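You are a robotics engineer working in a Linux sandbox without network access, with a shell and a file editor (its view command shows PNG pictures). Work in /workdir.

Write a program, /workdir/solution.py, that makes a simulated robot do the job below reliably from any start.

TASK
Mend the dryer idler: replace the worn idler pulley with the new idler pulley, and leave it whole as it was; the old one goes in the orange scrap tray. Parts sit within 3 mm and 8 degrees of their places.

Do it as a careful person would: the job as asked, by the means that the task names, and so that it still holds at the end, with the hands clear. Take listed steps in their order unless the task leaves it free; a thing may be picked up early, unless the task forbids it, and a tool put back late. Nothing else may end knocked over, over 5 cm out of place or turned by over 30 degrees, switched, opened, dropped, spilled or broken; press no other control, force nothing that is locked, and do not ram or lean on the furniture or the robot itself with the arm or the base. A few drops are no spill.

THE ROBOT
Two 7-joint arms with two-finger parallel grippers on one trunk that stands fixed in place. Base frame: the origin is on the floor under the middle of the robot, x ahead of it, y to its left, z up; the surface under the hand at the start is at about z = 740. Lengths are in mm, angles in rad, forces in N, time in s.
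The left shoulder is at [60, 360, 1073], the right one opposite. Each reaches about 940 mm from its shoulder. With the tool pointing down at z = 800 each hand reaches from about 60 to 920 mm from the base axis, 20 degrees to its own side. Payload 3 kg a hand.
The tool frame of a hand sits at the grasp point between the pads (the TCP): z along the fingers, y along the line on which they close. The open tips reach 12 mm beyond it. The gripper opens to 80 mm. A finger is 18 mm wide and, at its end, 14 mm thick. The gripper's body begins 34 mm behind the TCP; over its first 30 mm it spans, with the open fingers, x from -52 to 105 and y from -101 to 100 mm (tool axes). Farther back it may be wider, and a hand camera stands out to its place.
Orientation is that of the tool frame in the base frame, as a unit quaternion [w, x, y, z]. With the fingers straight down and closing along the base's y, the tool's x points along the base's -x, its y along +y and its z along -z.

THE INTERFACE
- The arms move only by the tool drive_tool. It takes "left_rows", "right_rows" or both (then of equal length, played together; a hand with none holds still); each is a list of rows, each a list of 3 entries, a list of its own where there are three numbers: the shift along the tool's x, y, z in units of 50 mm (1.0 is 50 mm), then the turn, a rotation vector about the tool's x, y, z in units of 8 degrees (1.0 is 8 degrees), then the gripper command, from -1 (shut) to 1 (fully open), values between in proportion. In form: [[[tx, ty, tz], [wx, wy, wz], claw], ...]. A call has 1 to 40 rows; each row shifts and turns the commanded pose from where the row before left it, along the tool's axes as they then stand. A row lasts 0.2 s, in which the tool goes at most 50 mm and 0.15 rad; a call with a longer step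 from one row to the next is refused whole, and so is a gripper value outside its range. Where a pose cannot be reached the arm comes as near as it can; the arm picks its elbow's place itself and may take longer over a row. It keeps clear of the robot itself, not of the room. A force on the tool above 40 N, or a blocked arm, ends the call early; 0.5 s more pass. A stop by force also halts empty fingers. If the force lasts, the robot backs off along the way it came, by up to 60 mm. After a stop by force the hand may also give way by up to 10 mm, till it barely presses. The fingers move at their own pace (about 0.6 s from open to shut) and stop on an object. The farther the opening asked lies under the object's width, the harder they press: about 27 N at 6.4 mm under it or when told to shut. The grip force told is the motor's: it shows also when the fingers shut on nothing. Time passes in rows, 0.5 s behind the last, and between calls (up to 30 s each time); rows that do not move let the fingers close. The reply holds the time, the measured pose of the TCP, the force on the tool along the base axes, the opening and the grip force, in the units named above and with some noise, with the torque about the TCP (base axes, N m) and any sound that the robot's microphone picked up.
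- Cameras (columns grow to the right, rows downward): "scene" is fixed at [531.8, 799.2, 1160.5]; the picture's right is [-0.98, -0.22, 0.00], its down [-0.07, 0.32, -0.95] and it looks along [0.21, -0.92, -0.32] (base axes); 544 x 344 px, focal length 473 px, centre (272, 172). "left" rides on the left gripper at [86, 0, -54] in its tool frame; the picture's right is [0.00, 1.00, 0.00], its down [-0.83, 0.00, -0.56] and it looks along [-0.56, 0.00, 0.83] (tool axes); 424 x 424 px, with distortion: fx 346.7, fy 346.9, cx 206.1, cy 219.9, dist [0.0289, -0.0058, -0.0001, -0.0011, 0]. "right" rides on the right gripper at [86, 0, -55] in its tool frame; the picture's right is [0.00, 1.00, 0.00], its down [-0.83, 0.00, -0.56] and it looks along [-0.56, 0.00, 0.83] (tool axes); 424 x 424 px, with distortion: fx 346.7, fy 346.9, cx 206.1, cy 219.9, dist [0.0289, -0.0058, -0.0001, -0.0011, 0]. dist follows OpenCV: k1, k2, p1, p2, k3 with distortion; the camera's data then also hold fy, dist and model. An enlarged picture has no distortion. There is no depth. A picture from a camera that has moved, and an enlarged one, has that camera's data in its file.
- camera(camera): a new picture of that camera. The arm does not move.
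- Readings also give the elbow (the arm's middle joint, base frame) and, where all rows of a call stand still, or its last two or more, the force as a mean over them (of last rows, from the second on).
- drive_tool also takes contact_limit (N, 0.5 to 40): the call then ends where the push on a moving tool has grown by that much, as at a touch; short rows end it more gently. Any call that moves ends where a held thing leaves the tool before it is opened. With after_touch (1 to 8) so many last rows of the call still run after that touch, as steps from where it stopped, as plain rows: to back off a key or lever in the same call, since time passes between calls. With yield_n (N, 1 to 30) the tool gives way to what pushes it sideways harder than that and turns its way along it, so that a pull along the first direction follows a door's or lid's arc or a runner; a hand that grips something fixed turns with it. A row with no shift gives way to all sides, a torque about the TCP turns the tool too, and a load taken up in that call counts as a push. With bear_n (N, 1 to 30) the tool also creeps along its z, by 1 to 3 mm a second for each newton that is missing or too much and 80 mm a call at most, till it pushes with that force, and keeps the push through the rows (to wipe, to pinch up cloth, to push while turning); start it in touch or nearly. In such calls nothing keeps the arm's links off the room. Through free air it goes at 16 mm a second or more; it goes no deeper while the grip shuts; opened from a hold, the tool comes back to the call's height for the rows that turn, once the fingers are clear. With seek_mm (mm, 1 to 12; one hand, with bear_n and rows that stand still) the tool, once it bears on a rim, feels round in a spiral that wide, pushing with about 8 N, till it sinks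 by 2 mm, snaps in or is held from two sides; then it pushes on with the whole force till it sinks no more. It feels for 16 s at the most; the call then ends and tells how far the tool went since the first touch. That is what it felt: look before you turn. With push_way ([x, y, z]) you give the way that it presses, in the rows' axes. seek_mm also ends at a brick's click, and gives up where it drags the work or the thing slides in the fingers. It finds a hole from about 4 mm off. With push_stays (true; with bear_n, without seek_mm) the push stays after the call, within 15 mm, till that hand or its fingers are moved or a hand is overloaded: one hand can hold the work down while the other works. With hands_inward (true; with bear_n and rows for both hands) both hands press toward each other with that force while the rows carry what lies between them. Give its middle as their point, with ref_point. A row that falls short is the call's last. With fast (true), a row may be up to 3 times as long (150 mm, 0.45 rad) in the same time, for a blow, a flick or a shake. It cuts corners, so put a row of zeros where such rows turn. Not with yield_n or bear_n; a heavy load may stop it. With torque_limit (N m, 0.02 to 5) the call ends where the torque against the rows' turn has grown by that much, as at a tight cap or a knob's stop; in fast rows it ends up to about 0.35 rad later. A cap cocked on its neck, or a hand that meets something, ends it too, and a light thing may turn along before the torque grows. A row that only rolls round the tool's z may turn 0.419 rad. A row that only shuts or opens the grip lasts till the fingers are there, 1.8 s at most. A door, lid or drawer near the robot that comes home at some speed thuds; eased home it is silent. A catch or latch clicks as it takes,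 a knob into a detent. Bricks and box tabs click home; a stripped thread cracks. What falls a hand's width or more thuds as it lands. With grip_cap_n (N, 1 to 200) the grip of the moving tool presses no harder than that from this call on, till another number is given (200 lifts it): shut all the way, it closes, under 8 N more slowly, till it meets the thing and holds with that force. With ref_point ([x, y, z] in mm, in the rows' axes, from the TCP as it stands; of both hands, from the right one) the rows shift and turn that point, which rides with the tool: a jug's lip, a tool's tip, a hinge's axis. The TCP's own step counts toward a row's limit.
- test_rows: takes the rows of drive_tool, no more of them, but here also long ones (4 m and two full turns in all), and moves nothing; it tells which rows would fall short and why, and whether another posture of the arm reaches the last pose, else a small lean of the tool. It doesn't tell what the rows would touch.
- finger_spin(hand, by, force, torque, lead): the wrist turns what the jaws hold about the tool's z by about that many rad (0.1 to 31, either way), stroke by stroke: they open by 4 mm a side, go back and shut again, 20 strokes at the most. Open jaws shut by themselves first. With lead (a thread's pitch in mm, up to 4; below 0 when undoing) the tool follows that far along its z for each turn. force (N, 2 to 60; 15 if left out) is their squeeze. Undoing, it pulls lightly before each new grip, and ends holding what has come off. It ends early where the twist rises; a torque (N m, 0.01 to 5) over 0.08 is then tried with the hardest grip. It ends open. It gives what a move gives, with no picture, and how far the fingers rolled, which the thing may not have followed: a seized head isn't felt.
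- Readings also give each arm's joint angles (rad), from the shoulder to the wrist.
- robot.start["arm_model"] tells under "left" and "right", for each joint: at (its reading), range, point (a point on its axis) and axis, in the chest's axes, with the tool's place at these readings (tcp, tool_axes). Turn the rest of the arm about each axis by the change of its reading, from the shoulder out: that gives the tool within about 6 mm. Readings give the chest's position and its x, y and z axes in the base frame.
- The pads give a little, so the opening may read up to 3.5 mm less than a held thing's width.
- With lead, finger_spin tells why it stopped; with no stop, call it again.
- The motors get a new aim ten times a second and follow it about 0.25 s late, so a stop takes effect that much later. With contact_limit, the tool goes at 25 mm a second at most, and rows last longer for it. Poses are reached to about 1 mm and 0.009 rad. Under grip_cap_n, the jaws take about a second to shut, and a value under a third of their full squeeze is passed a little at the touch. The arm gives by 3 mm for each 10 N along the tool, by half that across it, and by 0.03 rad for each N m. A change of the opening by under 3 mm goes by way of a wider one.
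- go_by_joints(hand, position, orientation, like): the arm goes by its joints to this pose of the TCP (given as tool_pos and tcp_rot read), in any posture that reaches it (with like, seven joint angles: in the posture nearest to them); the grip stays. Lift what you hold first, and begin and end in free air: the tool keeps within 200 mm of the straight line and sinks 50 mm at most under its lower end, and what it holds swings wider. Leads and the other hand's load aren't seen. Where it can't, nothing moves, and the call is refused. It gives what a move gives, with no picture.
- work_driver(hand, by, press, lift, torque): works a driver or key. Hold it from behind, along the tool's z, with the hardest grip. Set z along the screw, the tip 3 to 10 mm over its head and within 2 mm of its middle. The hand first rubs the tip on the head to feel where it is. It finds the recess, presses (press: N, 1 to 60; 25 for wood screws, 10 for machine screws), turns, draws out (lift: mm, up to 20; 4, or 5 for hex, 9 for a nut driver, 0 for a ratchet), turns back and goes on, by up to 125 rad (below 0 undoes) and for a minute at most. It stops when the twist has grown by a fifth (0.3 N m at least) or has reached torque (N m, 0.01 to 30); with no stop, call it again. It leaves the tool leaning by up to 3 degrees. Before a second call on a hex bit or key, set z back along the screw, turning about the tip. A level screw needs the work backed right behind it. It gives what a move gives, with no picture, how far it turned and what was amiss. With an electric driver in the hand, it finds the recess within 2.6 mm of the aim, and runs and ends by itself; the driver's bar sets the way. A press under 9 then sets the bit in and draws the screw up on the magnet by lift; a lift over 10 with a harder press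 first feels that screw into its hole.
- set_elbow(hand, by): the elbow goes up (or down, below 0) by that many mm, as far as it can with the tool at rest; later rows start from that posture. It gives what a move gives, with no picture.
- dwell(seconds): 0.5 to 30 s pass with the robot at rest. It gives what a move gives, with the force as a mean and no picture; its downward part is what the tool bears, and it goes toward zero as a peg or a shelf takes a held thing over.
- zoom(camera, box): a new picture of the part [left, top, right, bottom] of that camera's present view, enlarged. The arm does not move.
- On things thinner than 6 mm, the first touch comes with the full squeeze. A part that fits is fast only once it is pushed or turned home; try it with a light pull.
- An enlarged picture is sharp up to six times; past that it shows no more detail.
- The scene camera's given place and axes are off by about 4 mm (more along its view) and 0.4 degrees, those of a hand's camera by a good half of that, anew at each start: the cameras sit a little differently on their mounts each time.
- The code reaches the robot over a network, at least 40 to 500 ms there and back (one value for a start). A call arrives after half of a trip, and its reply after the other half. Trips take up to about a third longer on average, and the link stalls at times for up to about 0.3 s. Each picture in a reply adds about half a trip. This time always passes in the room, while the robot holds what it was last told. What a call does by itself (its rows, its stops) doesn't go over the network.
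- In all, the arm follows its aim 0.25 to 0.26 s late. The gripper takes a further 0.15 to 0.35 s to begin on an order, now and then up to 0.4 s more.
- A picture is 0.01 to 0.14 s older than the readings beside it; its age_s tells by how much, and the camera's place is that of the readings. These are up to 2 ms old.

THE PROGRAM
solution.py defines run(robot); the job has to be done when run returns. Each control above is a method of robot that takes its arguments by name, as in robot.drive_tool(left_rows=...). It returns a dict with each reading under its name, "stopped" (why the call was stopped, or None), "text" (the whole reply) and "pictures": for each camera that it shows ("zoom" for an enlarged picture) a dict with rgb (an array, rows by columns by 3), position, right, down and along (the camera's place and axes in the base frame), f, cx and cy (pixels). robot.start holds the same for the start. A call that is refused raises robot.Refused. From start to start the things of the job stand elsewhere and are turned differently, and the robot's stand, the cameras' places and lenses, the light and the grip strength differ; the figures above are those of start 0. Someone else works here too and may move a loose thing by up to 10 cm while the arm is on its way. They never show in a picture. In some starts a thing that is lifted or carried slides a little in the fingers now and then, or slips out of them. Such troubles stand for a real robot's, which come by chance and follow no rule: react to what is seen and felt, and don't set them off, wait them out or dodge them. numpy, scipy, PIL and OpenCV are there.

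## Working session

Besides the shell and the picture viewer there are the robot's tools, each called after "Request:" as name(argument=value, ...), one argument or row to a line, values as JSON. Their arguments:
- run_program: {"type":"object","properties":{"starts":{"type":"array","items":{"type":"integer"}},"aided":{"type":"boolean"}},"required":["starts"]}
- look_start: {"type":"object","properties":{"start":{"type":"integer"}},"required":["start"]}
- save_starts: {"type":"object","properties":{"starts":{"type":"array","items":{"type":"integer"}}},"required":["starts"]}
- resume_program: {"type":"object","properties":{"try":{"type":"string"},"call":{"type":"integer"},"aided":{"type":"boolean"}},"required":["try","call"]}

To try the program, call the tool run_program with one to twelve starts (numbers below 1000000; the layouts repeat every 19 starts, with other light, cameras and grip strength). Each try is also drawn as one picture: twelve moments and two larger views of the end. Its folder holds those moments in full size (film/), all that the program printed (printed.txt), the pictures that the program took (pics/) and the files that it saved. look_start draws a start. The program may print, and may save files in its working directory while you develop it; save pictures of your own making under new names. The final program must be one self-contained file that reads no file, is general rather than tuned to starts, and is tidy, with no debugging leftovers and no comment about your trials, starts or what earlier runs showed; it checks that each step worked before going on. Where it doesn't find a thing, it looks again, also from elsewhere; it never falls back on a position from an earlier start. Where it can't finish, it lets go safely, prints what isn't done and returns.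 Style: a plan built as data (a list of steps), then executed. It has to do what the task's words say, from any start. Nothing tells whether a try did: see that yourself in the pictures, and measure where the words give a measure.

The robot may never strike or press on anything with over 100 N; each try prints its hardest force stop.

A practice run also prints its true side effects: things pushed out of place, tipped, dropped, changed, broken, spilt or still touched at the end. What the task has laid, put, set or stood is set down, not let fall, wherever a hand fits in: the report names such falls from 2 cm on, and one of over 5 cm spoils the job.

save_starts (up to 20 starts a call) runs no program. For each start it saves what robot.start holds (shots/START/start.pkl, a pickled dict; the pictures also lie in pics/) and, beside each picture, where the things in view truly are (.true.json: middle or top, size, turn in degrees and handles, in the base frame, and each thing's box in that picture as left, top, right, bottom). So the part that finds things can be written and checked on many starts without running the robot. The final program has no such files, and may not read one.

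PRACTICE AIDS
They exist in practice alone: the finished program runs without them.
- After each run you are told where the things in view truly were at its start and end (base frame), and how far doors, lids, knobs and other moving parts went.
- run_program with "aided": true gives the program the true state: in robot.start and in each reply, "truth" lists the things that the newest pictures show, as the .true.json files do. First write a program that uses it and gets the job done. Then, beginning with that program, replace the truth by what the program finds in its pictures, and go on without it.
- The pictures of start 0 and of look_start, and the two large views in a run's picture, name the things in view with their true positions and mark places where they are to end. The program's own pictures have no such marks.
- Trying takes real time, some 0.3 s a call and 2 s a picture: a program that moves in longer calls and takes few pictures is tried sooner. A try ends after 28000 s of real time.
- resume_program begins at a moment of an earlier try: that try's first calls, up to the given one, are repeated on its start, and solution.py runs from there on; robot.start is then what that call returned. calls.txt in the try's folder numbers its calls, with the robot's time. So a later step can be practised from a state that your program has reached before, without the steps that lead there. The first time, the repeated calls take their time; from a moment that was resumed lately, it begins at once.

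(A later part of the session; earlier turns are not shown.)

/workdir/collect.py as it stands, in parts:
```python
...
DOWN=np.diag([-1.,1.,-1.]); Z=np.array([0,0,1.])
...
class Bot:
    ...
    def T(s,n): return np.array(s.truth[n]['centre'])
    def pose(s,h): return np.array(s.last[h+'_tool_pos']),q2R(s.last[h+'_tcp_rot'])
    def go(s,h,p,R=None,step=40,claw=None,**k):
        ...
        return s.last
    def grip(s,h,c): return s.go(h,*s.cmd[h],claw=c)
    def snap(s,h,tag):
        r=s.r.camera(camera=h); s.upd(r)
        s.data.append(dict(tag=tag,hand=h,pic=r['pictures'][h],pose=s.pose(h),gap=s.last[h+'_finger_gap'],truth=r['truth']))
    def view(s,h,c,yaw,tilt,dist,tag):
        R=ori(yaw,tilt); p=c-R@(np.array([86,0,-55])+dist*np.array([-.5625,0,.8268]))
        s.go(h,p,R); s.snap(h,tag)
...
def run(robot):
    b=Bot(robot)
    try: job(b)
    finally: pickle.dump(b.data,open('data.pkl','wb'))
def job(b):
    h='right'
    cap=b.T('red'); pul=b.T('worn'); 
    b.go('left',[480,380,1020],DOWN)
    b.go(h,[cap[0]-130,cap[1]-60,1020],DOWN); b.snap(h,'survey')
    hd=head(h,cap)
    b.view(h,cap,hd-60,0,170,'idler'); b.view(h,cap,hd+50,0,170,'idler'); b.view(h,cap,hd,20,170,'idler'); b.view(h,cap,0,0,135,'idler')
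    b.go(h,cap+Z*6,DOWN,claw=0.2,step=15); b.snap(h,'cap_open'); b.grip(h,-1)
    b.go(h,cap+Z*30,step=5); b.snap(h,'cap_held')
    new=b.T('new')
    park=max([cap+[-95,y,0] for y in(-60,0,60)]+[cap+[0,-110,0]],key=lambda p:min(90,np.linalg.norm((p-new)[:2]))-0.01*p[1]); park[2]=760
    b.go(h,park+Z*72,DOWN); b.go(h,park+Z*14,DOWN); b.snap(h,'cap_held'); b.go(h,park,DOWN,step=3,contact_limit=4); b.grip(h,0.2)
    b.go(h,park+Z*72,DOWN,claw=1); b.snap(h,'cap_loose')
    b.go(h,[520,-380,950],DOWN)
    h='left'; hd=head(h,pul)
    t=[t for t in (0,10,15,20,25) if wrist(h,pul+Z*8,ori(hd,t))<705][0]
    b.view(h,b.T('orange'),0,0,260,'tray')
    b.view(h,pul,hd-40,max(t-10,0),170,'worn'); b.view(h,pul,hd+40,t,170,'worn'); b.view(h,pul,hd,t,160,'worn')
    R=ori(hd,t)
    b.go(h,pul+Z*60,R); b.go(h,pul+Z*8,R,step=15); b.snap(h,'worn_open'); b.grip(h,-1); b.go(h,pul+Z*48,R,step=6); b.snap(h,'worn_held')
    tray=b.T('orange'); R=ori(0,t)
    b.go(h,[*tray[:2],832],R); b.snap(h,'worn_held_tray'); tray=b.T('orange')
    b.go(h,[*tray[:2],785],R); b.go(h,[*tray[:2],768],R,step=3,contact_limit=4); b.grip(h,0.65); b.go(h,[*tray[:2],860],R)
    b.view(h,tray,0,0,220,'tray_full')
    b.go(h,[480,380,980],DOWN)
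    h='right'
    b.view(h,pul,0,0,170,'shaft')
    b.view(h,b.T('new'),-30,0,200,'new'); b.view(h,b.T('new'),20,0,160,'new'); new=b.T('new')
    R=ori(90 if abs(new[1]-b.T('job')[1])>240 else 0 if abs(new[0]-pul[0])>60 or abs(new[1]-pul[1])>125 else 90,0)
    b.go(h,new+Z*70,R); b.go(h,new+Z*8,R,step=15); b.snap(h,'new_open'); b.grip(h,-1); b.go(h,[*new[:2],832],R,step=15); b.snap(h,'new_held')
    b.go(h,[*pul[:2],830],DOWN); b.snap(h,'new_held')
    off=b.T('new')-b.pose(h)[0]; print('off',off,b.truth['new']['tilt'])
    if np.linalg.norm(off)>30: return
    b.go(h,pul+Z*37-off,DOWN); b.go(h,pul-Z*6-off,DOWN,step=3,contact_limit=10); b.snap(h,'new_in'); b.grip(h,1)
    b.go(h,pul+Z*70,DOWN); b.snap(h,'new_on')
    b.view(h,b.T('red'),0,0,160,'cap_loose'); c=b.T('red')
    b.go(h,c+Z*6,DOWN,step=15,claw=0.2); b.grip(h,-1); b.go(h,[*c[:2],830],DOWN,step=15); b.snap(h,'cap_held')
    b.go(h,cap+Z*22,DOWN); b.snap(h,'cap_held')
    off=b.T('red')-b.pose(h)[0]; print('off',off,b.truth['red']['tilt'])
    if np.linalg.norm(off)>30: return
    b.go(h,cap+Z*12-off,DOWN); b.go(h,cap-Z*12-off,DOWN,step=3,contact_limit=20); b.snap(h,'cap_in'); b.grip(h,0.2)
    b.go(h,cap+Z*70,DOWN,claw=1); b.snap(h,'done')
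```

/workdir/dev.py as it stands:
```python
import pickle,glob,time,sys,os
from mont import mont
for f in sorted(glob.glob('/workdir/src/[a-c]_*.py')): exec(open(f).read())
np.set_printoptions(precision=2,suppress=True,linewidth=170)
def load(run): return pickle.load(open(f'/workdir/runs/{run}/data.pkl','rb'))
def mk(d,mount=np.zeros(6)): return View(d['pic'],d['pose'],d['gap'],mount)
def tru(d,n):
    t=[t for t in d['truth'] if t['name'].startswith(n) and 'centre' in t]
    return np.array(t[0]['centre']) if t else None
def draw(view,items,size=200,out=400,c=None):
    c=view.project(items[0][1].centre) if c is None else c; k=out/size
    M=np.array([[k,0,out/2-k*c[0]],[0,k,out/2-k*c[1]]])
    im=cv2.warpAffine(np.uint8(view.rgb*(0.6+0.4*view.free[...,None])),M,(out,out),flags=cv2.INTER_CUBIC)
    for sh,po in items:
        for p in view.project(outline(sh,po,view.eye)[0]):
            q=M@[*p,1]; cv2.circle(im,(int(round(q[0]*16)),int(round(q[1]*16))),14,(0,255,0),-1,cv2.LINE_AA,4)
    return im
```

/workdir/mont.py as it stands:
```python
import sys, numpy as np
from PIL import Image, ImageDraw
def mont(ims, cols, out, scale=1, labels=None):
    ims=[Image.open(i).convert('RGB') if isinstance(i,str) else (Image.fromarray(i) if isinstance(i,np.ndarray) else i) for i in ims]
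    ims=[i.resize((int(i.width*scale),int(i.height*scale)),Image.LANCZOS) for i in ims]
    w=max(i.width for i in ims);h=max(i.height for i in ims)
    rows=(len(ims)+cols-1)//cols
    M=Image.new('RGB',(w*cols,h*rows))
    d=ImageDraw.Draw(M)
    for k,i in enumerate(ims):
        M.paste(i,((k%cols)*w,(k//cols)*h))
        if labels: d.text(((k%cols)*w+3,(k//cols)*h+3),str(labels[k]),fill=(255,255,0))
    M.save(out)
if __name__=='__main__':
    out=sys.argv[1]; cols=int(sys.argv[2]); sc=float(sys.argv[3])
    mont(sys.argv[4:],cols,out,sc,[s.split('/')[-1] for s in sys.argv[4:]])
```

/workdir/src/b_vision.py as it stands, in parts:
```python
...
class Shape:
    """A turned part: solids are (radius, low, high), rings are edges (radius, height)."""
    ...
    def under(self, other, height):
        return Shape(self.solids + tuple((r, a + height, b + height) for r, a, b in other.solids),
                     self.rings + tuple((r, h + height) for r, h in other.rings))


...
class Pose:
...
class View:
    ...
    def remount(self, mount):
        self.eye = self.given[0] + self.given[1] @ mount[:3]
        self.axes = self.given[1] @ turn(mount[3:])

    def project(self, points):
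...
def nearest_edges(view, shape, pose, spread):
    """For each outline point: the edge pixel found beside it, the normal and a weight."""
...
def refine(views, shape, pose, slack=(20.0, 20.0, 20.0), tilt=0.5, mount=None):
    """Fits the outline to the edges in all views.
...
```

View /workdir/v/a.png

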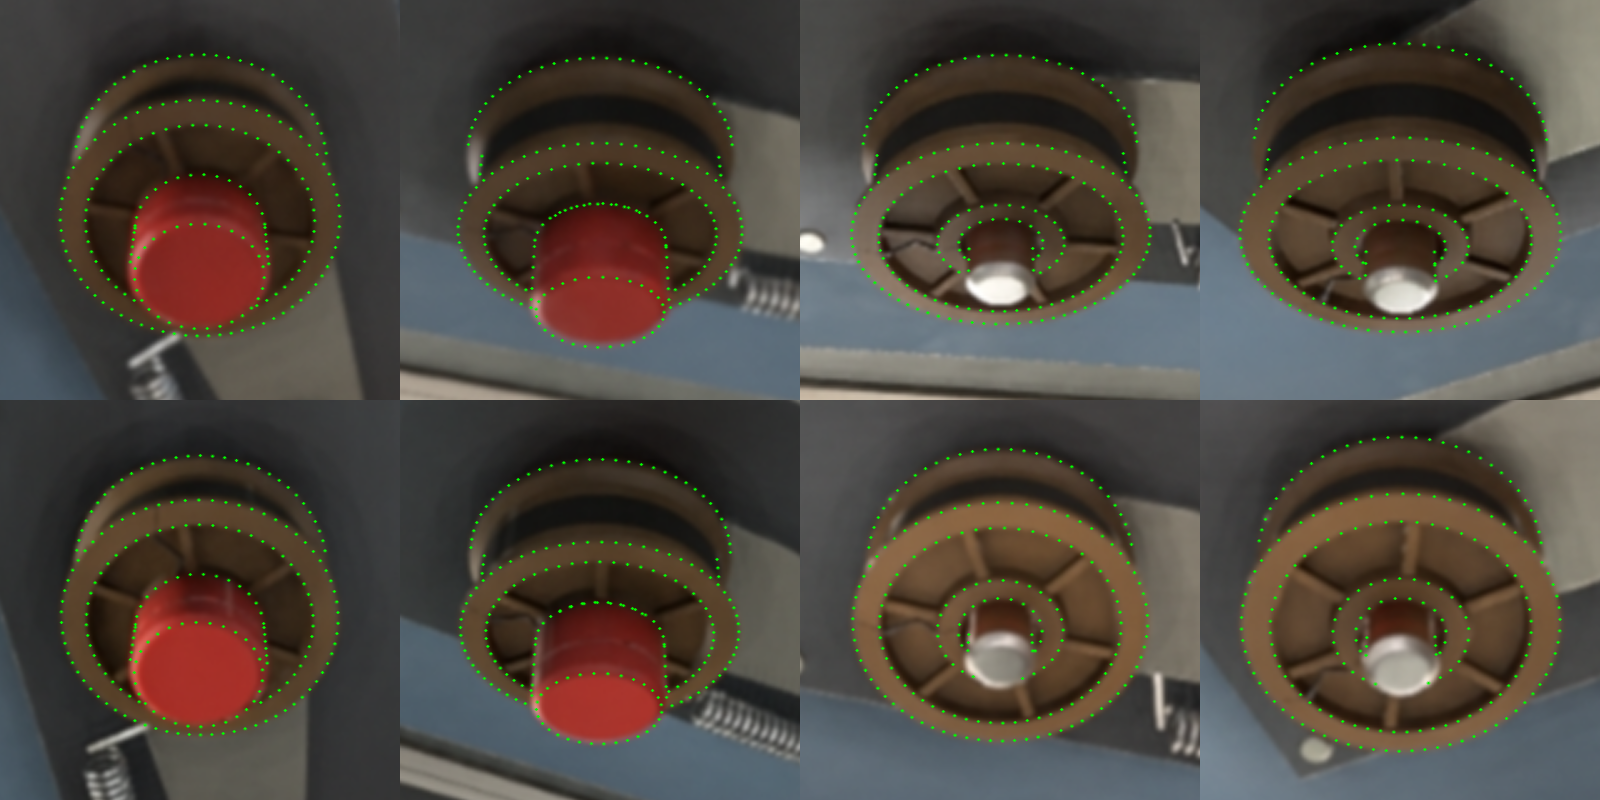

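```bash
cd /workdir; python3 - <<'E'
s=open('collect.py').read()
s=s.replace("def q2R","import builtins\nLOG=[]\ndef print(*a): LOG.append(' '.join(map(str,a)))\ndef q2R")
s=s.replace("finally: pickle.dump(b.data,open('data.pkl','wb'))","finally: pickle.dump(b.data,open('data.pkl','wb')); open('log.txt','w').write('\\n'.join(LOG))")
s=s.replace("    def grip(s","""    def fine(s,h,p,R):
        s.go(h,p,R)
        for i in range(3):
            m=s.pose(h)[0]
            if np.linalg.norm(m-p)<0.9: break
            s.cmd[h]=(p+0.8*(m-p),R); s.go(h,p,R)
    def grip(s""")
s=s.replace("b.go(h,pul+Z*37-off,DOWN);","b.fine(h,pul+Z*37-off,DOWN);").replace("b.go(h,cap+Z*12-off,DOWN);","b.fine(h,cap+Z*12-off,DOWN);")
s=s.replace("b.view(h,pul,hd-40,max(t-10,0),170,'worn'); b.view(h,pul,hd+40,t,170,'worn'); b.view(h,pul,hd,t,160,'worn')","b.view(h,pul,hd-40,max(t-10,0),170,'worn'); b.view(h,pul,hd+40,t,170,'worn'); b.view(h,pul,hd,t+22,180,'worn'); b.view(h,pul,hd,t,160,'worn')")
open('collect.py','w').write(s); open('solution.py','w').write(s)
E
```

```text
(no output)
```

Request:
run_program(
  starts=[22,23,24,25,27,28,33,35],
  aided=true,
)

```text
start 22: the program ran to its end; ended at 111 s after 78 calls; force stops 0; side effects: none; picture: runs/006_start22/film.png
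truly, at the start (base frame, mm): new idler pulley middle [552.0, -26.0, 763.0], turned 7.0 degrees; red retainer cap middle [660.0, 55.0, 804.0], turned -90.0 degrees; worn idler pulley middle [660.0, 55.0, 784.0], turned -90.0 degrees; scrap tray top [660.0, 268.0, 756.0], turned -90.0 degrees; orange scrap tray middle [660.0, 268.0, 767.0], turned -90.0 degrees; idler arm middle [660.0, 90.0, 778.0], turned -90.0 degrees; idler job board middle [650.0, 90.0, 746.0], turned -90.0 degrees
truly, at the end (base frame, mm): new idler pulley middle [660.0, 55.0, 784.0], turned 7.0 degrees; red retainer cap middle [608.0, -41.0, 760.0], turned -81.0 degrees; worn idler pulley middle [660.0, 268.0, 767.0], turned -63.0 degrees; scrap tray top [660.0, 268.0, 756.0], turned -90.0 degrees; idler arm middle [660.0, 90.0, 778.0], turned -90.0 degrees; idler job board middle [650.0, 90.0, 746.0], turned -90.0 degrees; orange scrap tray middle [660.0, 268.0, 767.0], turned -90.0 degrees; idler leaflet middle [924.0, 203.0, 873.0], turned -92.0 degrees

start 23: the program ran to its end; ended at 119 s after 87 calls; force stops 0; side effects: none; picture: runs/006_start23/film.png
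truly, at the start (base frame, mm): new idler pulley middle [709.0, -178.0, 763.0], turned 102.0 degrees; red retainer cap middle [660.0, 5.0, 804.0], turned -90.0 degrees; worn idler pulley middle [660.0, 5.0, 784.0], turned -90.0 degrees; scrap tray top [660.0, 218.0, 756.0], turned -90.0 degrees; orange scrap tray middle [660.0, 218.0, 767.0], turned -90.0 degrees; idler arm middle [660.0, 40.0, 778.0], turned -90.0 degrees; idler job board middle [650.0, 40.0, 746.0], turned -90.0 degrees; idler leaflet middle [920.0, 147.0, 873.0], turned -87.0 degrees; second window handle middle [1079.0, -193.0, 1027.0], turned to 0.0 degrees (shut 0.0, open 90.0)
truly, at the end (base frame, mm): new idler pulley middle [660.0, 5.0, 784.0], turned 103.0 degrees; red retainer cap middle [660.0, 5.0, 804.0], turned -90.0 degrees; worn idler pulley middle [658.0, 217.0, 767.0], turned -59.0 degrees; scrap tray top [660.0, 218.0, 756.0], turned -90.0 degrees; idler arm middle [660.0, 40.0, 778.0], turned -90.0 degrees; idler job board middle [650.0, 40.0, 746.0], turned -90.0 degrees; orange scrap tray middle [660.0, 218.0, 767.0], turned -90.0 degrees; idler leaflet middle [920.0, 147.0, 873.0], turned -87.0 degrees
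truly, parts that move: second window handle turns from 0 (shut) to 90 (open) degrees: 0 at the start, 0 to 0 on the way, 0 at the end

start 24: the program ran to its end; ended at 101 s after 83 calls; force stops 0; side effects: none; picture: runs/006_start24/film.png
truly, at the start (base frame, mm): new idler pulley middle [659.0, -56.0, 763.0], turned -178.0 degrees; red retainer cap middle [760.0, -45.0, 804.0], turned -90.0 degrees; worn idler pulley middle [760.0, -45.0, 784.0], turned -90.0 degrees; scrap tray top [760.0, 168.0, 756.0], turned -90.0 degrees; orange scrap tray middle [760.0, 168.0, 767.0], turned -90.0 degrees; idler arm middle [760.0, -10.0, 778.0], turned -90.0 degrees; idler job board middle [750.0, -10.0, 746.0], turned -90.0 degrees
truly, at the end (base frame, mm): new idler pulley middle [760.0, -45.0, 784.0], turned -178.0 degrees; red retainer cap middle [760.0, -45.0, 804.0], turned -90.0 degrees; worn idler pulley middle [761.0, 168.0, 767.0], turned -60.0 degrees; scrap tray top [760.0, 168.0, 756.0], turned -90.0 degrees; idler arm middle [760.0, -10.0, 778.0], turned -90.0 degrees; idler job board middle [750.0, -10.0, 746.0], turned -90.0 degrees; orange scrap tray middle [760.0, 168.0, 767.0], turned -90.0 degrees; idler leaflet middle [1024.0, 94.0, 873.0], turned -92.0 degrees

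start 25: the program ran to its end; ended at 96 s after 84 calls; force stops 1, the hardest at 40 N; side effects: none; picture: runs/006_start25/film.png
truly, at the start (base frame, mm): new idler pulley middle [617.0, -280.0, 763.0], turned -56.0 degrees; red retainer cap middle [660.0, -145.0, 804.0], turned -90.0 degrees; worn idler pulley middle [660.0, -145.0, 784.0], turned -90.0 degrees; scrap tray top [660.0, 68.0, 756.0], turned -90.0 degrees; orange scrap tray middle [660.0, 68.0, 767.0], turned -90.0 degrees; idler arm middle [660.0, -110.0, 778.0], turned -90.0 degrees; idler job board middle [650.0, -110.0, 746.0], turned -90.0 degrees
truly, at the end (base frame, mm): new idler pulley middle [660.0, -144.0, 784.0], turned -56.0 degrees; red retainer cap middle [660.0, -145.0, 805.0], turned -88.0 degrees; worn idler pulley middle [659.0, 68.0, 767.0], turned -51.0 degrees; scrap tray top [660.0, 68.0, 756.0], turned -90.0 degrees; idler arm middle [660.0, -110.0, 778.0], turned -90.0 degrees; idler job board middle [650.0, -110.0, 746.0], turned -90.0 degrees; orange scrap tray middle [660.0, 68.0, 767.0], turned -90.0 degrees; idler leaflet middle [913.0, 27.0, 873.0], turned -93.0 degrees

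start 27: the program ran to its end; ended at 131 s after 79 calls; force stops 0; side effects: none; picture: runs/006_start27/film.png
truly, at the start (base frame, mm): new idler pulley middle [751.0, -153.0, 763.0], turned 69.0 degrees; red retainer cap middle [760.0, -45.0, 804.0], turned -90.0 degrees; worn idler pulley middle [760.0, -45.0, 784.0], turned -90.0 degrees; scrap tray top [760.0, 168.0, 756.0], turned -90.0 degrees; orange scrap tray middle [760.0, 168.0, 767.0], turned -90.0 degrees; idler arm middle [760.0, -10.0, 778.0], turned -90.0 degrees; idler job board middle [750.0, -10.0, 746.0], turned -90.0 degrees
truly, at the end (base frame, mm): new idler pulley middle [760.0, -45.0, 784.0], turned -21.0 degrees; red retainer cap middle [761.0, -131.0, 760.0], turned -74.0 degrees; worn idler pulley middle [760.0, 168.0, 767.0], turned -57.0 degrees; scrap tray top [760.0, 168.0, 756.0], turned -90.0 degrees; idler arm middle [760.0, -10.0, 778.0], turned -90.0 degrees; idler job board middle [750.0, -10.0, 746.0], turned -90.0 degrees; orange scrap tray middle [760.0, 168.0, 767.0], turned -90.0 degrees; idler leaflet middle [1002.0, 55.0, 873.0], turned -91.0 degrees

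start 28: the program ran to its end; ended at 68 s after 63 calls; force stops 0; side effects: none; picture: runs/006_start28/film.png
truly, at the start (base frame, mm): new idler pulley middle [743.0, -182.0, 763.0], turned 99.0 degrees; red retainer cap middle [710.0, -45.0, 804.0], turned -90.0 degrees; worn idler pulley middle [710.0, -45.0, 784.0], turned -90.0 degrees; scrap tray top [710.0, 168.0, 756.0], turned -90.0 degrees; orange scrap tray middle [710.0, 168.0, 767.0], turned -90.0 degrees; idler arm middle [710.0, -10.0, 778.0], turned -90.0 degrees; idler job board middle [700.0, -10.0, 746.0], turned -90.0 degrees; idler leaflet middle [965.0, 99.0, 873.0], turned -87.0 degrees
truly, at the end (base frame, mm): new idler pulley middle [676.0, -201.0, 763.0], turned 73.0 degrees; red retainer cap middle [614.0, -105.0, 760.0], turned -90.0 degrees; worn idler pulley middle [709.0, 167.0, 767.0], turned -58.0 degrees; scrap tray top [710.0, 168.0, 756.0], turned -90.0 degrees; idler arm middle [710.0, -10.0, 778.0], turned -90.0 degrees; idler job board middle [700.0, -10.0, 746.0], turned -90.0 degrees; orange scrap tray middle [710.0, 168.0, 767.0], turned -90.0 degrees; idler leaflet middle [965.0, 99.0, 873.0], turned -87.0 degrees

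start 33: the program ran to its end; ended at 111 s after 87 calls; force stops 0; side effects: none; picture: runs/006_start33/film.png
truly, at the start (base frame, mm): new idler pulley middle [782.0, -289.0, 763.0], turned -168.0 degrees; red retainer cap middle [760.0, -95.0, 804.0], turned -90.0 degrees; worn idler pulley middle [760.0, -95.0, 784.0], turned -90.0 degrees; scrap tray top [760.0, 118.0, 756.0], turned -90.0 degrees; orange scrap tray middle [760.0, 118.0, 767.0], turned -90.0 degrees; idler arm middle [760.0, -60.0, 778.0], turned -90.0 degrees; idler job board middle [750.0, -60.0, 746.0], turned -90.0 degrees
truly, at the end (base frame, mm): new idler pulley middle [759.0, -95.0, 784.0], turned -168.0 degrees; red retainer cap middle [760.0, -95.0, 804.0], turned -90.0 degrees; worn idler pulley middle [760.0, 119.0, 767.0], turned -57.0 degrees; scrap tray top [760.0, 118.0, 756.0], turned -90.0 degrees; idler arm middle [760.0, -60.0, 778.0], turned -90.0 degrees; idler job board middle [750.0, -60.0, 746.0], turned -90.0 degrees; orange scrap tray middle [760.0, 118.0, 767.0], turned -90.0 degrees; idler leaflet middle [1003.0, 51.0, 873.0], turned -89.0 degrees

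start 35: the program ran to its end; ended at 99 s after 63 calls; force stops 0; side effects: none; picture: runs/006_start35/film.png
truly, at the start (base frame, mm): new idler pulley middle [694.0, -216.0, 761.0], turned 95.0 degrees; red retainer cap middle [660.0, 5.0, 804.0], turned -90.0 degrees; worn idler pulley middle [660.0, 5.0, 784.0], turned -90.0 degrees; scrap tray top [660.0, 218.0, 756.0], turned -90.0 degrees; orange scrap tray middle [660.0, 218.0, 767.0], turned -90.0 degrees; idler arm middle [660.0, 40.0, 778.0], turned -90.0 degrees; idler job board middle [650.0, 40.0, 746.0], turned -90.0 degrees
truly, at the end (base frame, mm): new idler pulley middle [680.0, -116.0, 774.0], turned 48.0 degrees; red retainer cap middle [660.0, -105.0, 760.0], turned -90.0 degrees; worn idler pulley middle [659.0, 218.0, 767.0], turned -59.0 degrees; scrap tray top [660.0, 218.0, 756.0], turned -90.0 degrees; idler arm middle [660.0, 40.0, 778.0], turned -90.0 degrees; idler job board middle [650.0, 40.0, 746.0], turned -90.0 degrees; idler leaflet middle [916.0, 93.0, 873.0], turned -89.0 degrees; orange scrap tray middle [660.0, 218.0, 767.0], turned -90.0 degrees
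```

```bash
cd /workdir; cat > t2.py <<'E'
from dev import *
for run in sorted(glob.glob('runs/00[56]_*')):
    run=run[5:]; D=load(run); prev={}
    out=[]
    for d in D:
        for n in ('new','red','worn','orange','idler arm'):
            c=tru(d,n)
            if c is None: continue
            tilt=[t for t in d['truth'] if t['name'].startswith(n) and 'centre' in t][0]['tilt']
            if d['tag'].endswith(('held','held_tray')) and d['tag'][:3]=={'red':'cap'}.get(n,n)[:3]: out.append(f"{d['tag']}:{np.round(d['pose'][1].T@(c-d['pose'][0])).astype(int)}t{tilt}g{d['gap']}")
            elif n in prev and np.linalg.norm(c-prev[n])>3 and not d['tag'].endswith(('in','full')) and not (n=='red' and prev[n][2]>765): out.append(f"**{n} moved {c-prev[n]} t{tilt} before {d['tag']}")
            prev[n]=c
    print(run,'; '.join(out))
E
python3 t2.py; grep -n "40 N\|heard" runs/006_start25/log.txt | cut -c1-330; tail -9 runs/006_start35/log.txt | cut -c1-300
```

```text
005_start1 cap_held:[1 0 6]t0g25.2; cap_held:[0 0 6]t0g25.2; worn_held:[3 0 7]t0g55.0; worn_held_tray:[3 1 7]t0g55.0; new_held:[-5  0  8]t1g55.3; new_held:[-5  1  9]t1g55.3; **new moved [  1.   0. -29.] t0 before new_on; cap_held:[1 0 5]t0g25.2; cap_held:[ 1 -1  6]t0g25.2
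005_start11 cap_held:[0 0 6]t0g25.5; cap_held:[0 0 7]t0g25.5; worn_held:[2 0 8]t0g55.5; worn_held_tray:[2 1 8]t0g55.5; new_held:[-2  0  7]t0g55.5; new_held:[-2  0  8]t0g55.5; cap_held:[54 29 69]t0g0.2; cap_held:[ 55 -80  66]t0g0.2
005_start2 cap_held:[0 0 6]t0g25.0; cap_held:[-1  0  6]t0g25.0; worn_held:[2 0 6]t0g54.9; worn_held_tray:[2 0 6]t0g54.9; new_held:[0 0 9]t0g54.8; new_held:[0 0 9]t0g54.8; **red moved [-47. -26.   0.] t0 before cap_loose; cap_held:[0 0 5]t0g25.1; cap_held:[0 0 6]t0g25.1
005_start7 cap_held:[-1  0  7]t0g25.2; cap_held:[0 0 9]t0g25.2; worn_held:[-3  0  8]t0g55.5; worn_held_tray:[-3  0  7]t0g55.5; new_held:[-4  0  6]t25g54.5; new_held:[-3  0  7]t25g54.5; **new moved [ 61.  10. -47.] t157 before new_on; cap_held:[1 0 5]t0g25.4; cap_held:[2 1 4]t0g25.4
006_start22 cap_held:[0 0 6]t0g25.0; cap_held:[0 0 6]t0g25.0; worn_held:[-1  0  7]t0g55.1; worn_held_tray:[0 1 8]t1g55.1; new_held:[0 0 7]t0g54.9; new_held:[-2 -1  8]t0g54.9; cap_held:[51 14 69]t0g0.1; cap_held:[ 52 -96  66]t0g0.1
006_start23 cap_held:[-1  0  7]t0g25.4; cap_held:[0 0 7]t0g25.4; worn_held:[2 0 6]t0g54.9; worn_held_tray:[2 0 7]t0g54.9; new_held:[ 0  0 10]t0g54.2; new_held:[ 0  0 10]t0g54.2; cap_held:[-1  0  4]t1g25.2; cap_held:[-1 -1  6]t1g25.2
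006_start24 cap_held:[0 0 7]t0g25.2; cap_held:[0 0 7]t0g25.2; worn_held:[ 2 -1  8]t0g55.4; worn_held_tray:[2 0 9]t1g55.4; new_held:[-1  0  8]t0g54.6; new_held:[ 0 -1  9]t0g54.6; **new moved [ -1.  -1. -30.] t0 before new_on; cap_held:[-1  0  5]t0g25.2; cap_held:[-1 -1  5]t0g25.2
006_start25 cap_held:[-1  0  7]t0g25.1; cap_held:[0 0 7]t0g25.1; worn_held:[ 0  0 10]t0g54.2; worn_held_tray:[ 0  0 10]t0g54.2; new_held:[-2  0  7]t0g54.8; new_held:[-2  0  7]t0g54.8; cap_held:[1 1 4]t0g25.0; cap_held:[1 0 4]t0g25.0
006_start27 cap_held:[-1  1  6]t0g25.3; cap_held:[-1  0  6]t0g25.3; worn_held:[4 0 9]t0g55.2; worn_held_tray:[3 1 8]t0g55.2; new_held:[-1  0  9]t0g55.0; new_held:[-1  1  8]t1g55.0; cap_held:[-95 -27  67]t0g0.0; cap_held:[  0 -85  65]t0g0.0
006_start28 cap_held:[0 0 6]t0g25.0; cap_held:[0 0 7]t0g25.0; worn_held:[ 1  0 10]t0g54.9; worn_held_tray:[1 0 9]t0g54.9; **new moved [-28. -21.   0.] t0 before new; **new moved [-16. -12.   0.] t0 before new_open; new_held:[37  1 69]t0g0.0; new_held:[  33 -156   69]t0g0.0
006_start33 cap_held:[1 0 7]t0g25.0; cap_held:[ 1 -1  7]t0g25.0; worn_held:[ 3 -1  8]t0g54.6; worn_held_tray:[2 1 9]t0g54.6; new_held:[0 0 9]t0g55.4; new_held:[-1  0  9]t0g55.4; cap_held:[-1  0  4]t0g25.0; cap_held:[0 0 4]t0g25.0
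006_start35 cap_held:[-1  0  5]t0g24.9; cap_held:[-1  0  6]t0g24.9; worn_held:[2 0 8]t0g54.9; worn_held_tray:[2 0 8]t0g54.9; new_held:[-1 -1  8]t24g54.6; new_held:[ 13 -59  55]t27g0.0
9:20.6 r [ 659.3 -144.6  833.7] err [-0.7  0.4 -0.3] [ 4. -2. -2.] w550 F [-0.1, -0.1, 0.4] gap 25.1 33.0  ['heard: pop']
54:94.8 r [ 660.8 -144.8  807.2] err [-0.6 -0.2 -0.8] [0. 2. 0.] w553 F [-0.5, -0.4, 0.6] gap 44.4 0.0 stopped in row 1 (right hand): the force on the tool passed its limit at 40 N (the readings are from after the stop); the commanded pose is now the measured one ['stops so far: 1, the hardest at 40 N']
55:96.3 r [ 659.9 -145.2  874.1] err [-0.1 -0.2  0.1] [ 2.  0. -2.] w549 F [-0.1, -0.1, -0.6] gap 80.0 0.1  ['stops so far: 1, the hardest at 40 N']
77.4 r [648.8   5.  869.8] err [-1.6  0.   0.2] [ 0. -4.  0.] w606 F [1.6, 0.1, 0.9] gap 80.1 0.0  
80.9 r [ 670.3 -203.4  870.6] err [-0.8 -0.7 -0.8] [-2. -8.  4.] w543 F [0.5, -0.5, -0.3] gap 80.1 0.1  
84.1 r [ 689.  -218.1  837.9] err [-1.2 -0.7 -0.4] [-4. -3. -3.] w559 F [-0.9, -0.5, -0.1] gap 80.1 0.0  
87.8 r [ 693.  -216.3  830.1] err [-1.  -0.3 -0.9] [-0. -6.  0.] w563 F [0.1, 0.1, -1.2] gap 80.1 0.1  
90.4 r [ 692.7 -217.2  769.2] err [-1.3 -1.2  0.2] [-0. -6. -3.] w570 F [-0.5, -0.1, 0.6] gap 80.1 0.1  
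93.1 r [ 692.7 -217.2  769.3] err [-1.3 -1.2  0.3] [-0. -6. -3.] w570 F [0.1, 0.6, 1.2] gap 54.6 43.4  
95.0 r [ 692.4 -217.2  830.7] err [-1.6 -1.2 -1.3] [-0. -3. -3.] w563 F [0.2, -0.1, -0.4] gap 54.6 42.9  
98.7 r [666.7 -57.2 829.3] err [  6.7 -62.2  -0.7] [  2.  -2. 440.] w615 F [-0.4, 2.8, 0.2] gap 0.0 33.5 stopped in row 11 (right hand): the held thing left the tool; the commanded pose is now the measured one 
off [ 13.3 -58.8 -55.3] 27
```

```bash
cd /workdir; cat > t3.py <<'E'
from dev import *
from scipy.sparse import lil_matrix
# global calibration of ring radii/heights; mounts per run+hand; idler at its true place
runs=[r[5:] for r in sorted(glob.glob('runs/00[56]_*'))]
rings=[(28,11),(23,11),(12,11),(8,11),(28,-11),(13,12),(12,28),(10,-11),(4.5,21),(6,-11)]
def shapes(R):
    R=[tuple(r) for r in R]
    P=Shape(((R[0][0],9,R[0][1]),(25,-9,9),(R[4][0],R[4][1],-9)),tuple(R[:5]))
    C=Shape(((R[5][0],R[5][1],R[6][1]-1),(R[6][0],R[6][1]-1,R[6][1])),tuple(R[5:7]))
    S=Shape(((R[9][0],R[9][1],19.5),(R[7][0],R[7][1]-2,R[7][1])),tuple(R[7:]))
    return {'idler':P.under(C,0),'cap_open':P.under(C,0),'worn':P.under(SHAFT_END,0),'worn_open':P.under(SHAFT_END,0),'shaft':S}
G=[]
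for run in runs:
    D=load(run); T=tru(D[1],'worn')
    for h in('right','left'):
        ds=[d for d in D if d['hand']==h and d['tag'] in shapes(rings)]
        vs=[mk(d) for d in ds]; m=np.zeros(6)
        for v in vs: v.rgb=None
        k=[v for v,d in zip(vs,ds) if d['tag'] in('idler','worn')]; sh=shapes(rings)[ds[0]['tag']]
        p=refine(k,sh,Pose(T),tilt=0.001,mount=m); p=refine(k,sh,p,tilt=0.001,mount=m); print(run,h,p.centre-T,round(p.match,2),len(k))
        G.append([T,ds,vs,m,p.centre-T])
R=np.array(rings,float)
for it in range(3):
    obs=[]
    for gi,(T,ds,vs,m,dT) in enumerate(G):
        for d,v in zip(ds,vs):
            v.remount(m); e=nearest_edges(v,shapes(R)[d['tag']],Pose(T+dT),1.5)
            pts,px,nr,cl,_=e; loc=pts-T-dT; r=np.hypot(loc[:,0],loc[:,1])
            dd=np.abs(r[:,None]-R[:,0])+np.abs(loc[:,2:]-R[:,1]); idx=dd.argmin(1); ok=dd.min(1)<1e-3
            obs.append((gi,v,loc[ok,:2]/r[ok,None],idx[ok],px[ok],nr[ok],cl[ok]))
    def f(x):
        RR=x[:20].reshape(10,2); out=[(RR-np.array(rings)).ravel()*0.3]
        for gi,v,u,idx,px,nr,cl in obs:
            q=x[20+9*gi:29+9*gi]; v.remount(q[:6]*[1,1,1,.002,.002,.002])
            P=G[gi][0]+q[6:]+np.c_[u*RR[idx,:1],RR[idx,1]]
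            e=np.sum((v.project(P)-px)*nr,1); out.append(e*cl/np.sqrt(1+np.abs(2*e)**1.6))
        for gi in range(len(G)): q=x[20+9*gi:29+9*gi]; out+= [q[:6]/2.5*0.5,q[6:]*5]
        return np.concatenate(out)
    x=np.concatenate([R.ravel()]+[np.r_[g[3]/[1,1,1,.002,.002,.002],g[4]] for g in G])
    x=least_squares(f,x,max_nfev=4).x; R=x[:20].reshape(10,2)
    for gi,g in enumerate(G): g[3]=x[20+9*gi:26+9*gi]*[1,1,1,.002,.002,.002]; g[4]=x[26+9*gi:29+9*gi]
    print(R.T)
M=np.array([g[3] for g in G]); print(M.mean(0)*[1,1,1,1000,1000,1000],M.std(0)*[1,1,1,1000,1000,1000],np.array([g[4] for g in G]).std(0))
pickle.dump({(r,h):G[2*i+j][3] for i,r in enumerate(runs) for j,h in enumerate(('right','left'))},open('mounts.pkl','wb'))
E
time python3 t3.py
```

```text
005_start1 right [ 0.25  0.14 -0.9 ] 0.82 4
005_start1 left [-0.04  0.77  1.49] 0.8 3
005_start11 right [ 0.22  0.69 -1.19] 0.84 4
005_start11 left [-0.57 -0.26 -4.5 ] 0.87 3
005_start2 right [-0.07  0.76 -0.36] 0.79 4
005_start2 left [-0.65 -0.1   1.28] 0.91 3
005_start7 right [-0.07  0.22 -0.27] 0.82 4
005_start7 left [-0.64 -0.78 -2.37] 0.85 3
006_start22 right [-0.14 -0.37 -1.08] 0.83 4
006_start22 left [ 0.31  0.35 -0.6 ] 0.9 4
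006_start23 right [ 0.42  0.2  -0.37] 0.85 4
006_start23 left [-0.22  0.5   0.45] 0.92 4
006_start24 right [-0.3  -0.07 -0.79] 0.79 4
006_start24 left [0.39 0.05 0.8 ] 0.83 4
006_start25 right [-0.18  0.56  0.16] 0.84 4
006_start25 left [ 0.43 -0.7  -2.41] 0.38 4
006_start27 right [-0.03 -0.38 -1.  ] 0.81 4
006_start27 left [-1.46 -0.28 -2.04] 0.48 4
006_start28 right [-0.03  0.11 -0.04] 0.81 4
006_start28 left [ 0.3  -0.51  0.34] 0.88 4
006_start33 right [-0.4   0.06 -0.12] 0.87 4
006_start33 left [ 0.09  0.18 -1.03] 0.91 4
006_start35 right [ 0.42  0.44 -0.32] 0.81 4
006_start35 left [-1.    0.47 -0.2 ] 0.87 4
[[ 28.07  22.86  12.08   7.82  27.88  13.02  11.89  10.16   4.49   6.24]
 [ 10.83  10.8   10.86  10.88 -11.31  11.92  27.67 -11.01  20.98 -11.67]]
[[ 28.07  22.85  12.08   7.8   27.85  13.02  11.8   10.21   4.59   6.  ]
 [ 10.9   10.88  10.94  10.97 -11.27  12.01  27.73 -10.83  21.35 -11.  ]]
[[ 28.07  22.84  12.08   7.8   27.85  13.02  11.72  10.22   4.7    6.  ]
 [ 10.92  10.9   10.96  11.   -11.26  12.03  27.78 -10.79  21.61 -11.  ]]
[ 0.08 -0.   -0.64 -0.99 -0.91  1.15] [1.31 1.04 2.52 2.44 2.42 3.9 ] [0.27 0.29 0.1 ]
real	0m42.614s
user	0m51.519s
sys	0m1.903s
```

```bash
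cd /workdir; python3 - <<'E'
s=open('collect.py').read()
s=s[:s.index('def job')]+'''
def job(b):
    h='right'; cap=b.T('red'); pul=b.T('worn')
    def trials(seat,hover,force,tag):
        for mode in ('seek','yield'):
            for off in ([0,0,0],[2,0,0],[0,-3,0],[-3,3,0]):
                b.fine(h,seat+off+Z*hover,DOWN); t0=b.last['t']; p0=b.pose(h)[0]
                if mode=='seek':
                    b.last=b.r.drive_tool(right_rows=[[[0,0,0],[0,0,0],-1]]*10,bear_n=force,seek_mm=5)
                    b.cmd[h]=(b.pose(h)[0],DOWN)
                else:
                    b.go(h,seat+off-Z*4,DOWN,step=2,yield_n=2,contact_limit=force)
                    b.cmd[h]=(b.pose(h)[0],DOWN)
                L=b.last
                print('##',tag,mode,(p0-seat).round(1),'->',(b.pose(h)[0]-seat).round(1),'dt %.1f'%(L['t']-t0),L['right_contact_force'],L['right_tcp_rot'],L['stopped'],[l for l in L['text'].split('\\n') if not l.startswith(('left','right','t:','chest','stopped'))])
                b.go(h,b.cmd[h][0]*[1,1,0]+Z*(seat[2]+hover+4),DOWN,step=6)
                b.snap(h,tag); print('##    in hand',b.T(tag)-b.pose(h)[0],b.truth[tag]['tilt'],b.T('arm'))
    b.go(h,cap+Z*60,DOWN,claw=0.2); b.fine(h,cap+Z*7,DOWN); b.grip(h,-1); seat=b.pose(h)[0]; b.go(h,cap+Z*30,step=5)
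    trials(seat,12,18,'red')
    park=cap+[-95,0,0]; park[2]=760
    b.go(h,cap+Z*30); b.go(h,park+Z*72,DOWN); b.go(h,park+Z*14,DOWN); b.go(h,park,DOWN,step=3,contact_limit=4); b.grip(h,0.2)
    b.go(h,park+Z*72,DOWN,claw=1); b.go(h,pul+Z*50); b.fine(h,pul+Z*8,DOWN); b.grip(h,-1); seat=b.pose(h)[0]; b.go(h,pul+Z*48,step=6)
    trials(seat,35,10,'worn')
'''
open('solution.py','w').write(s)
E
```

```text
(no output)
```

Request:
run_program(
  starts=[1],
  aided=true,
)

```text
start 1: the program ran to its end; ended at 149 s after 110 calls; force stops 0; side effects: worn pulley is still touched; picture: runs/007_start1/film.png
truly, at the start (base frame, mm): new idler pulley middle [718.0, -161.0, 763.0], turned -164.0 degrees; red retainer cap middle [710.0, 5.0, 804.0], turned -90.0 degrees; worn idler pulley middle [710.0, 5.0, 784.0], turned -90.0 degrees; scrap tray top [710.0, 218.0, 756.0], turned -90.0 degrees; orange scrap tray middle [710.0, 218.0, 767.0], turned -90.0 degrees; idler arm middle [710.0, 40.0, 778.0], turned -90.0 degrees; idler job board middle [700.0, 40.0, 746.0], turned -90.0 degrees
truly, at the end (base frame, mm): new idler pulley middle [718.0, -161.0, 763.0], turned -164.0 degrees; red retainer cap middle [617.0, 3.0, 760.0], turned -90.0 degrees; worn idler pulley middle [704.0, 9.0, 823.0], turned -91.0 degrees; scrap tray top [710.0, 218.0, 756.0], turned -90.0 degrees; idler arm middle [707.0, 38.0, 778.0], turned -92.0 degrees; idler job board middle [700.0, 40.0, 746.0], turned -90.0 degrees; orange scrap tray middle [710.0, 218.0, 767.0], turned -90.0 degrees; idler leaflet middle [960.0, 125.0, 873.0], turned -92.0 degrees
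```

```bash
cd /workdir; grep '##' runs/007_start1/log.txt | cut -c1-420
```

```text
## red seek [ 0.8  0.  12.1] -> [ 0.  -0.2  0.1] dt 2.8 [-0.6, 0.4, 1.4] [0.001, 0.0, 1.0, 0.0] stopped in row 10 (right hand): it sank and bears again, or is held from two sides; the commanded pose is now the measured one ['the right tool went since the first touch: [-0.7, -0.3, -6.6]', 'heard: snap']
##    in hand [ 0.7 -0.1 -8.1] 0 [710.  40. 778.]
## red seek [ 2.2  0.  12.3] -> [0.  0.  0.2] dt 3.8 [-0.8, 0.7, 0.9] [0.002, -0.001, 1.0, -0.002] stopped in row 10 (right hand): it sank and bears again, or is held from two sides; the commanded pose is now the measured one ['the right tool went since the first touch: [-2.0, -0.2, -7.8]', 'heard: snap']
##    in hand [-0.2  0.6 -7.5] 0 [710.  40. 778.]
## red seek [-0.4 -3.3 12.5] -> [-0.3 -0.1  0. ] dt 3.0 [-1.3, 0.6, 1.0] [0.002, -0.001, 1.0, -0.002] stopped in row 10 (right hand): it sank and bears again, or is held from two sides; the commanded pose is now the measured one ['the right tool went since the first touch: [-0.3, 0.7, -6.7]', 'heard: snap']
##    in hand [ 0.5 -0.2 -7.4] 0 [710.  40. 778.]
## red seek [-2.8  2.9 11.6] -> [-0.2 -0.4  0. ] dt 4.8 [0.7, 0.0, 0.7] [0.005, 0.0, 1.0, -0.003] stopped in row 10 (right hand): it sank and bears again, or is held from two sides; the commanded pose is now the measured one ['the right tool went since the first touch: [1.9, -3.3, -9.2]', 'heard: snap']
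##    in hand [ 0.4  0.2 -8.2] 0 [710.  40. 778.]
## red yield [ 0.2  0.8 12. ] -> [-0.6 -0.4  0. ] dt 2.2 [0.5, -0.6, 8.8] [0.007, 0.0, 1.0, -0.002] None ['heard: snap']
##    in hand [ 0.9  0.1 -7.6] 0 [709.  40. 778.]
## red yield [ 1.8  0.7 12.4] -> [1.2 0.3 6.6] dt 2.2 [-1.6, -1.4, 16.5] [0.005, 0.0, 1.0, -0.004] None []
##    in hand [ 0.1 -0.5 -7.9] 5 [709.  40. 778.]
## red yield [ 0.6 -4.  12.4] -> [ 1.  -1.1  6.2] dt 2.2 [-5.1, 0.7, 15.2] [0.004, -0.001, 1.0, -0.002] None []
##    in hand [ 0.2  0.3 -7.2] 6 [709.  39. 778.]
## red yield [-2.7  3.2 12.4] -> [-1.2  4.1  9.4] dt 2.3 [0.0, 0.2, 1.5] [0.009, 0.0, 1.0, -0.005] stopped in row 8 (right hand): the force on the tool changed by as much as was asked; the commanded pose now lies on the row's line, as far along as the tool got []
##    in hand [ 0.1  0.1 -7.1] 6 [708.  39. 778.]
## worn seek [-0.5  0.2 34.9] -> [-1.1 -1.  -0.2] dt 12.1 [-0.5, -2.5, 0.4] [-0.001, 0.001, 1.0, -0.004] stopped in row 10 (right hand): it sank and bears again, or is held from two sides; the commanded pose is now the measured one ['the right tool went since the first touch: [-1.2, -0.9, 0.0]']
##    in hand [-3.6 -0.1 -7.3] 0 [707.  38. 778.]
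## worn seek [ 2.5  0.5 35.4] -> [-0.4 -1.4 -0.1] dt 6.0 [-1.0, -1.1, 0.5] [0.002, 0.001, 1.0, -0.002] stopped in row 10 (right hand): it sank and bears again, or is held from two sides; the commanded pose is now the measured one ['the right tool went since the first touch: [-3.4, -2.2, -31.9]']
##    in hand [-2.5  0.4 -7.5] 0 [707.  38. 778.]
## worn seek [-0.4 -2.9 34.7] -> [-0.5 -2.   0.1] dt 3.8 [0.7, -0.1, 0.0] [0.0, 0.0, 1.0, -0.001] stopped in row 10 (right hand): it sank and bears again, or is held from two sides; the commanded pose is now the measured one ['the right tool went since the first touch: [-0.2, -0.1, -29.3]']
##    in hand [-3.1  0.2 -7.4] 0 [707.  38. 778.]
## worn seek [-2.3  3.  35.5] -> [-1.  -1.2  0. ] dt 6.1 [-0.3, -0.7, 0.6] [0.002, 0.0, 1.0, -0.002] stopped in row 10 (right hand): it sank and bears again, or is held from two sides; the commanded pose is now the measured one ['the right tool went since the first touch: [1.1, -4.3, -32.0]']
##    in hand [-2.7  0.2 -7.2] 0 [707.  38. 778.]
## worn yield [ 0.1 -0.1 35.4] -> [ 0.1  0.  30.5] dt 1.9 [-0.6, -0.5, 0.2] [0.001, 0.0, 1.0, -0.002] stopped in row 7 (right hand): the force on the tool changed by as much as was asked; the commanded pose now lies on the row's line, as far along as the tool got []
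##    in hand [-3.  -0.2 -7.5] 0 [707.  38. 778.]
## worn yield [ 2.5 -0.7 34.8] -> [ 2.2 -0.3 32. ] dt 1.7 [-1.1, 0.5, 0.7] [0.001, 0.0, 1.0, -0.002] stopped in row 6 (right hand): the force on the tool changed by as much as was asked; the commanded pose now lies on the row's line, as far along as the tool got []
##    in hand [-2.6 -0.4 -6.7] 0 [707.  38. 778.]
## worn yield [ 0.2 -3.  34.7] -> [-0.6 -2.   0. ] dt 4.7 [0.3, 1.2, 4.9] [0.002, 0.0, 1.0, -0.001] None []
##    in hand [-3.8  0.7 -7. ] 0 [707.  38. 778.]
## worn yield [-3.2  3.4 35.2] -> [-2.   3.7 31.9] dt 1.9 [0.1, 0.2, 0.9] [0.002, 0.0, 1.0, -0.002] stopped in row 7 (right hand): the force on the tool changed by as much as was asked; the commanded pose now lies on the row's line, as far along as the tool got []
##    in hand [-3.2  0.5 -6.5] 0 [707.  38. 778.]
```

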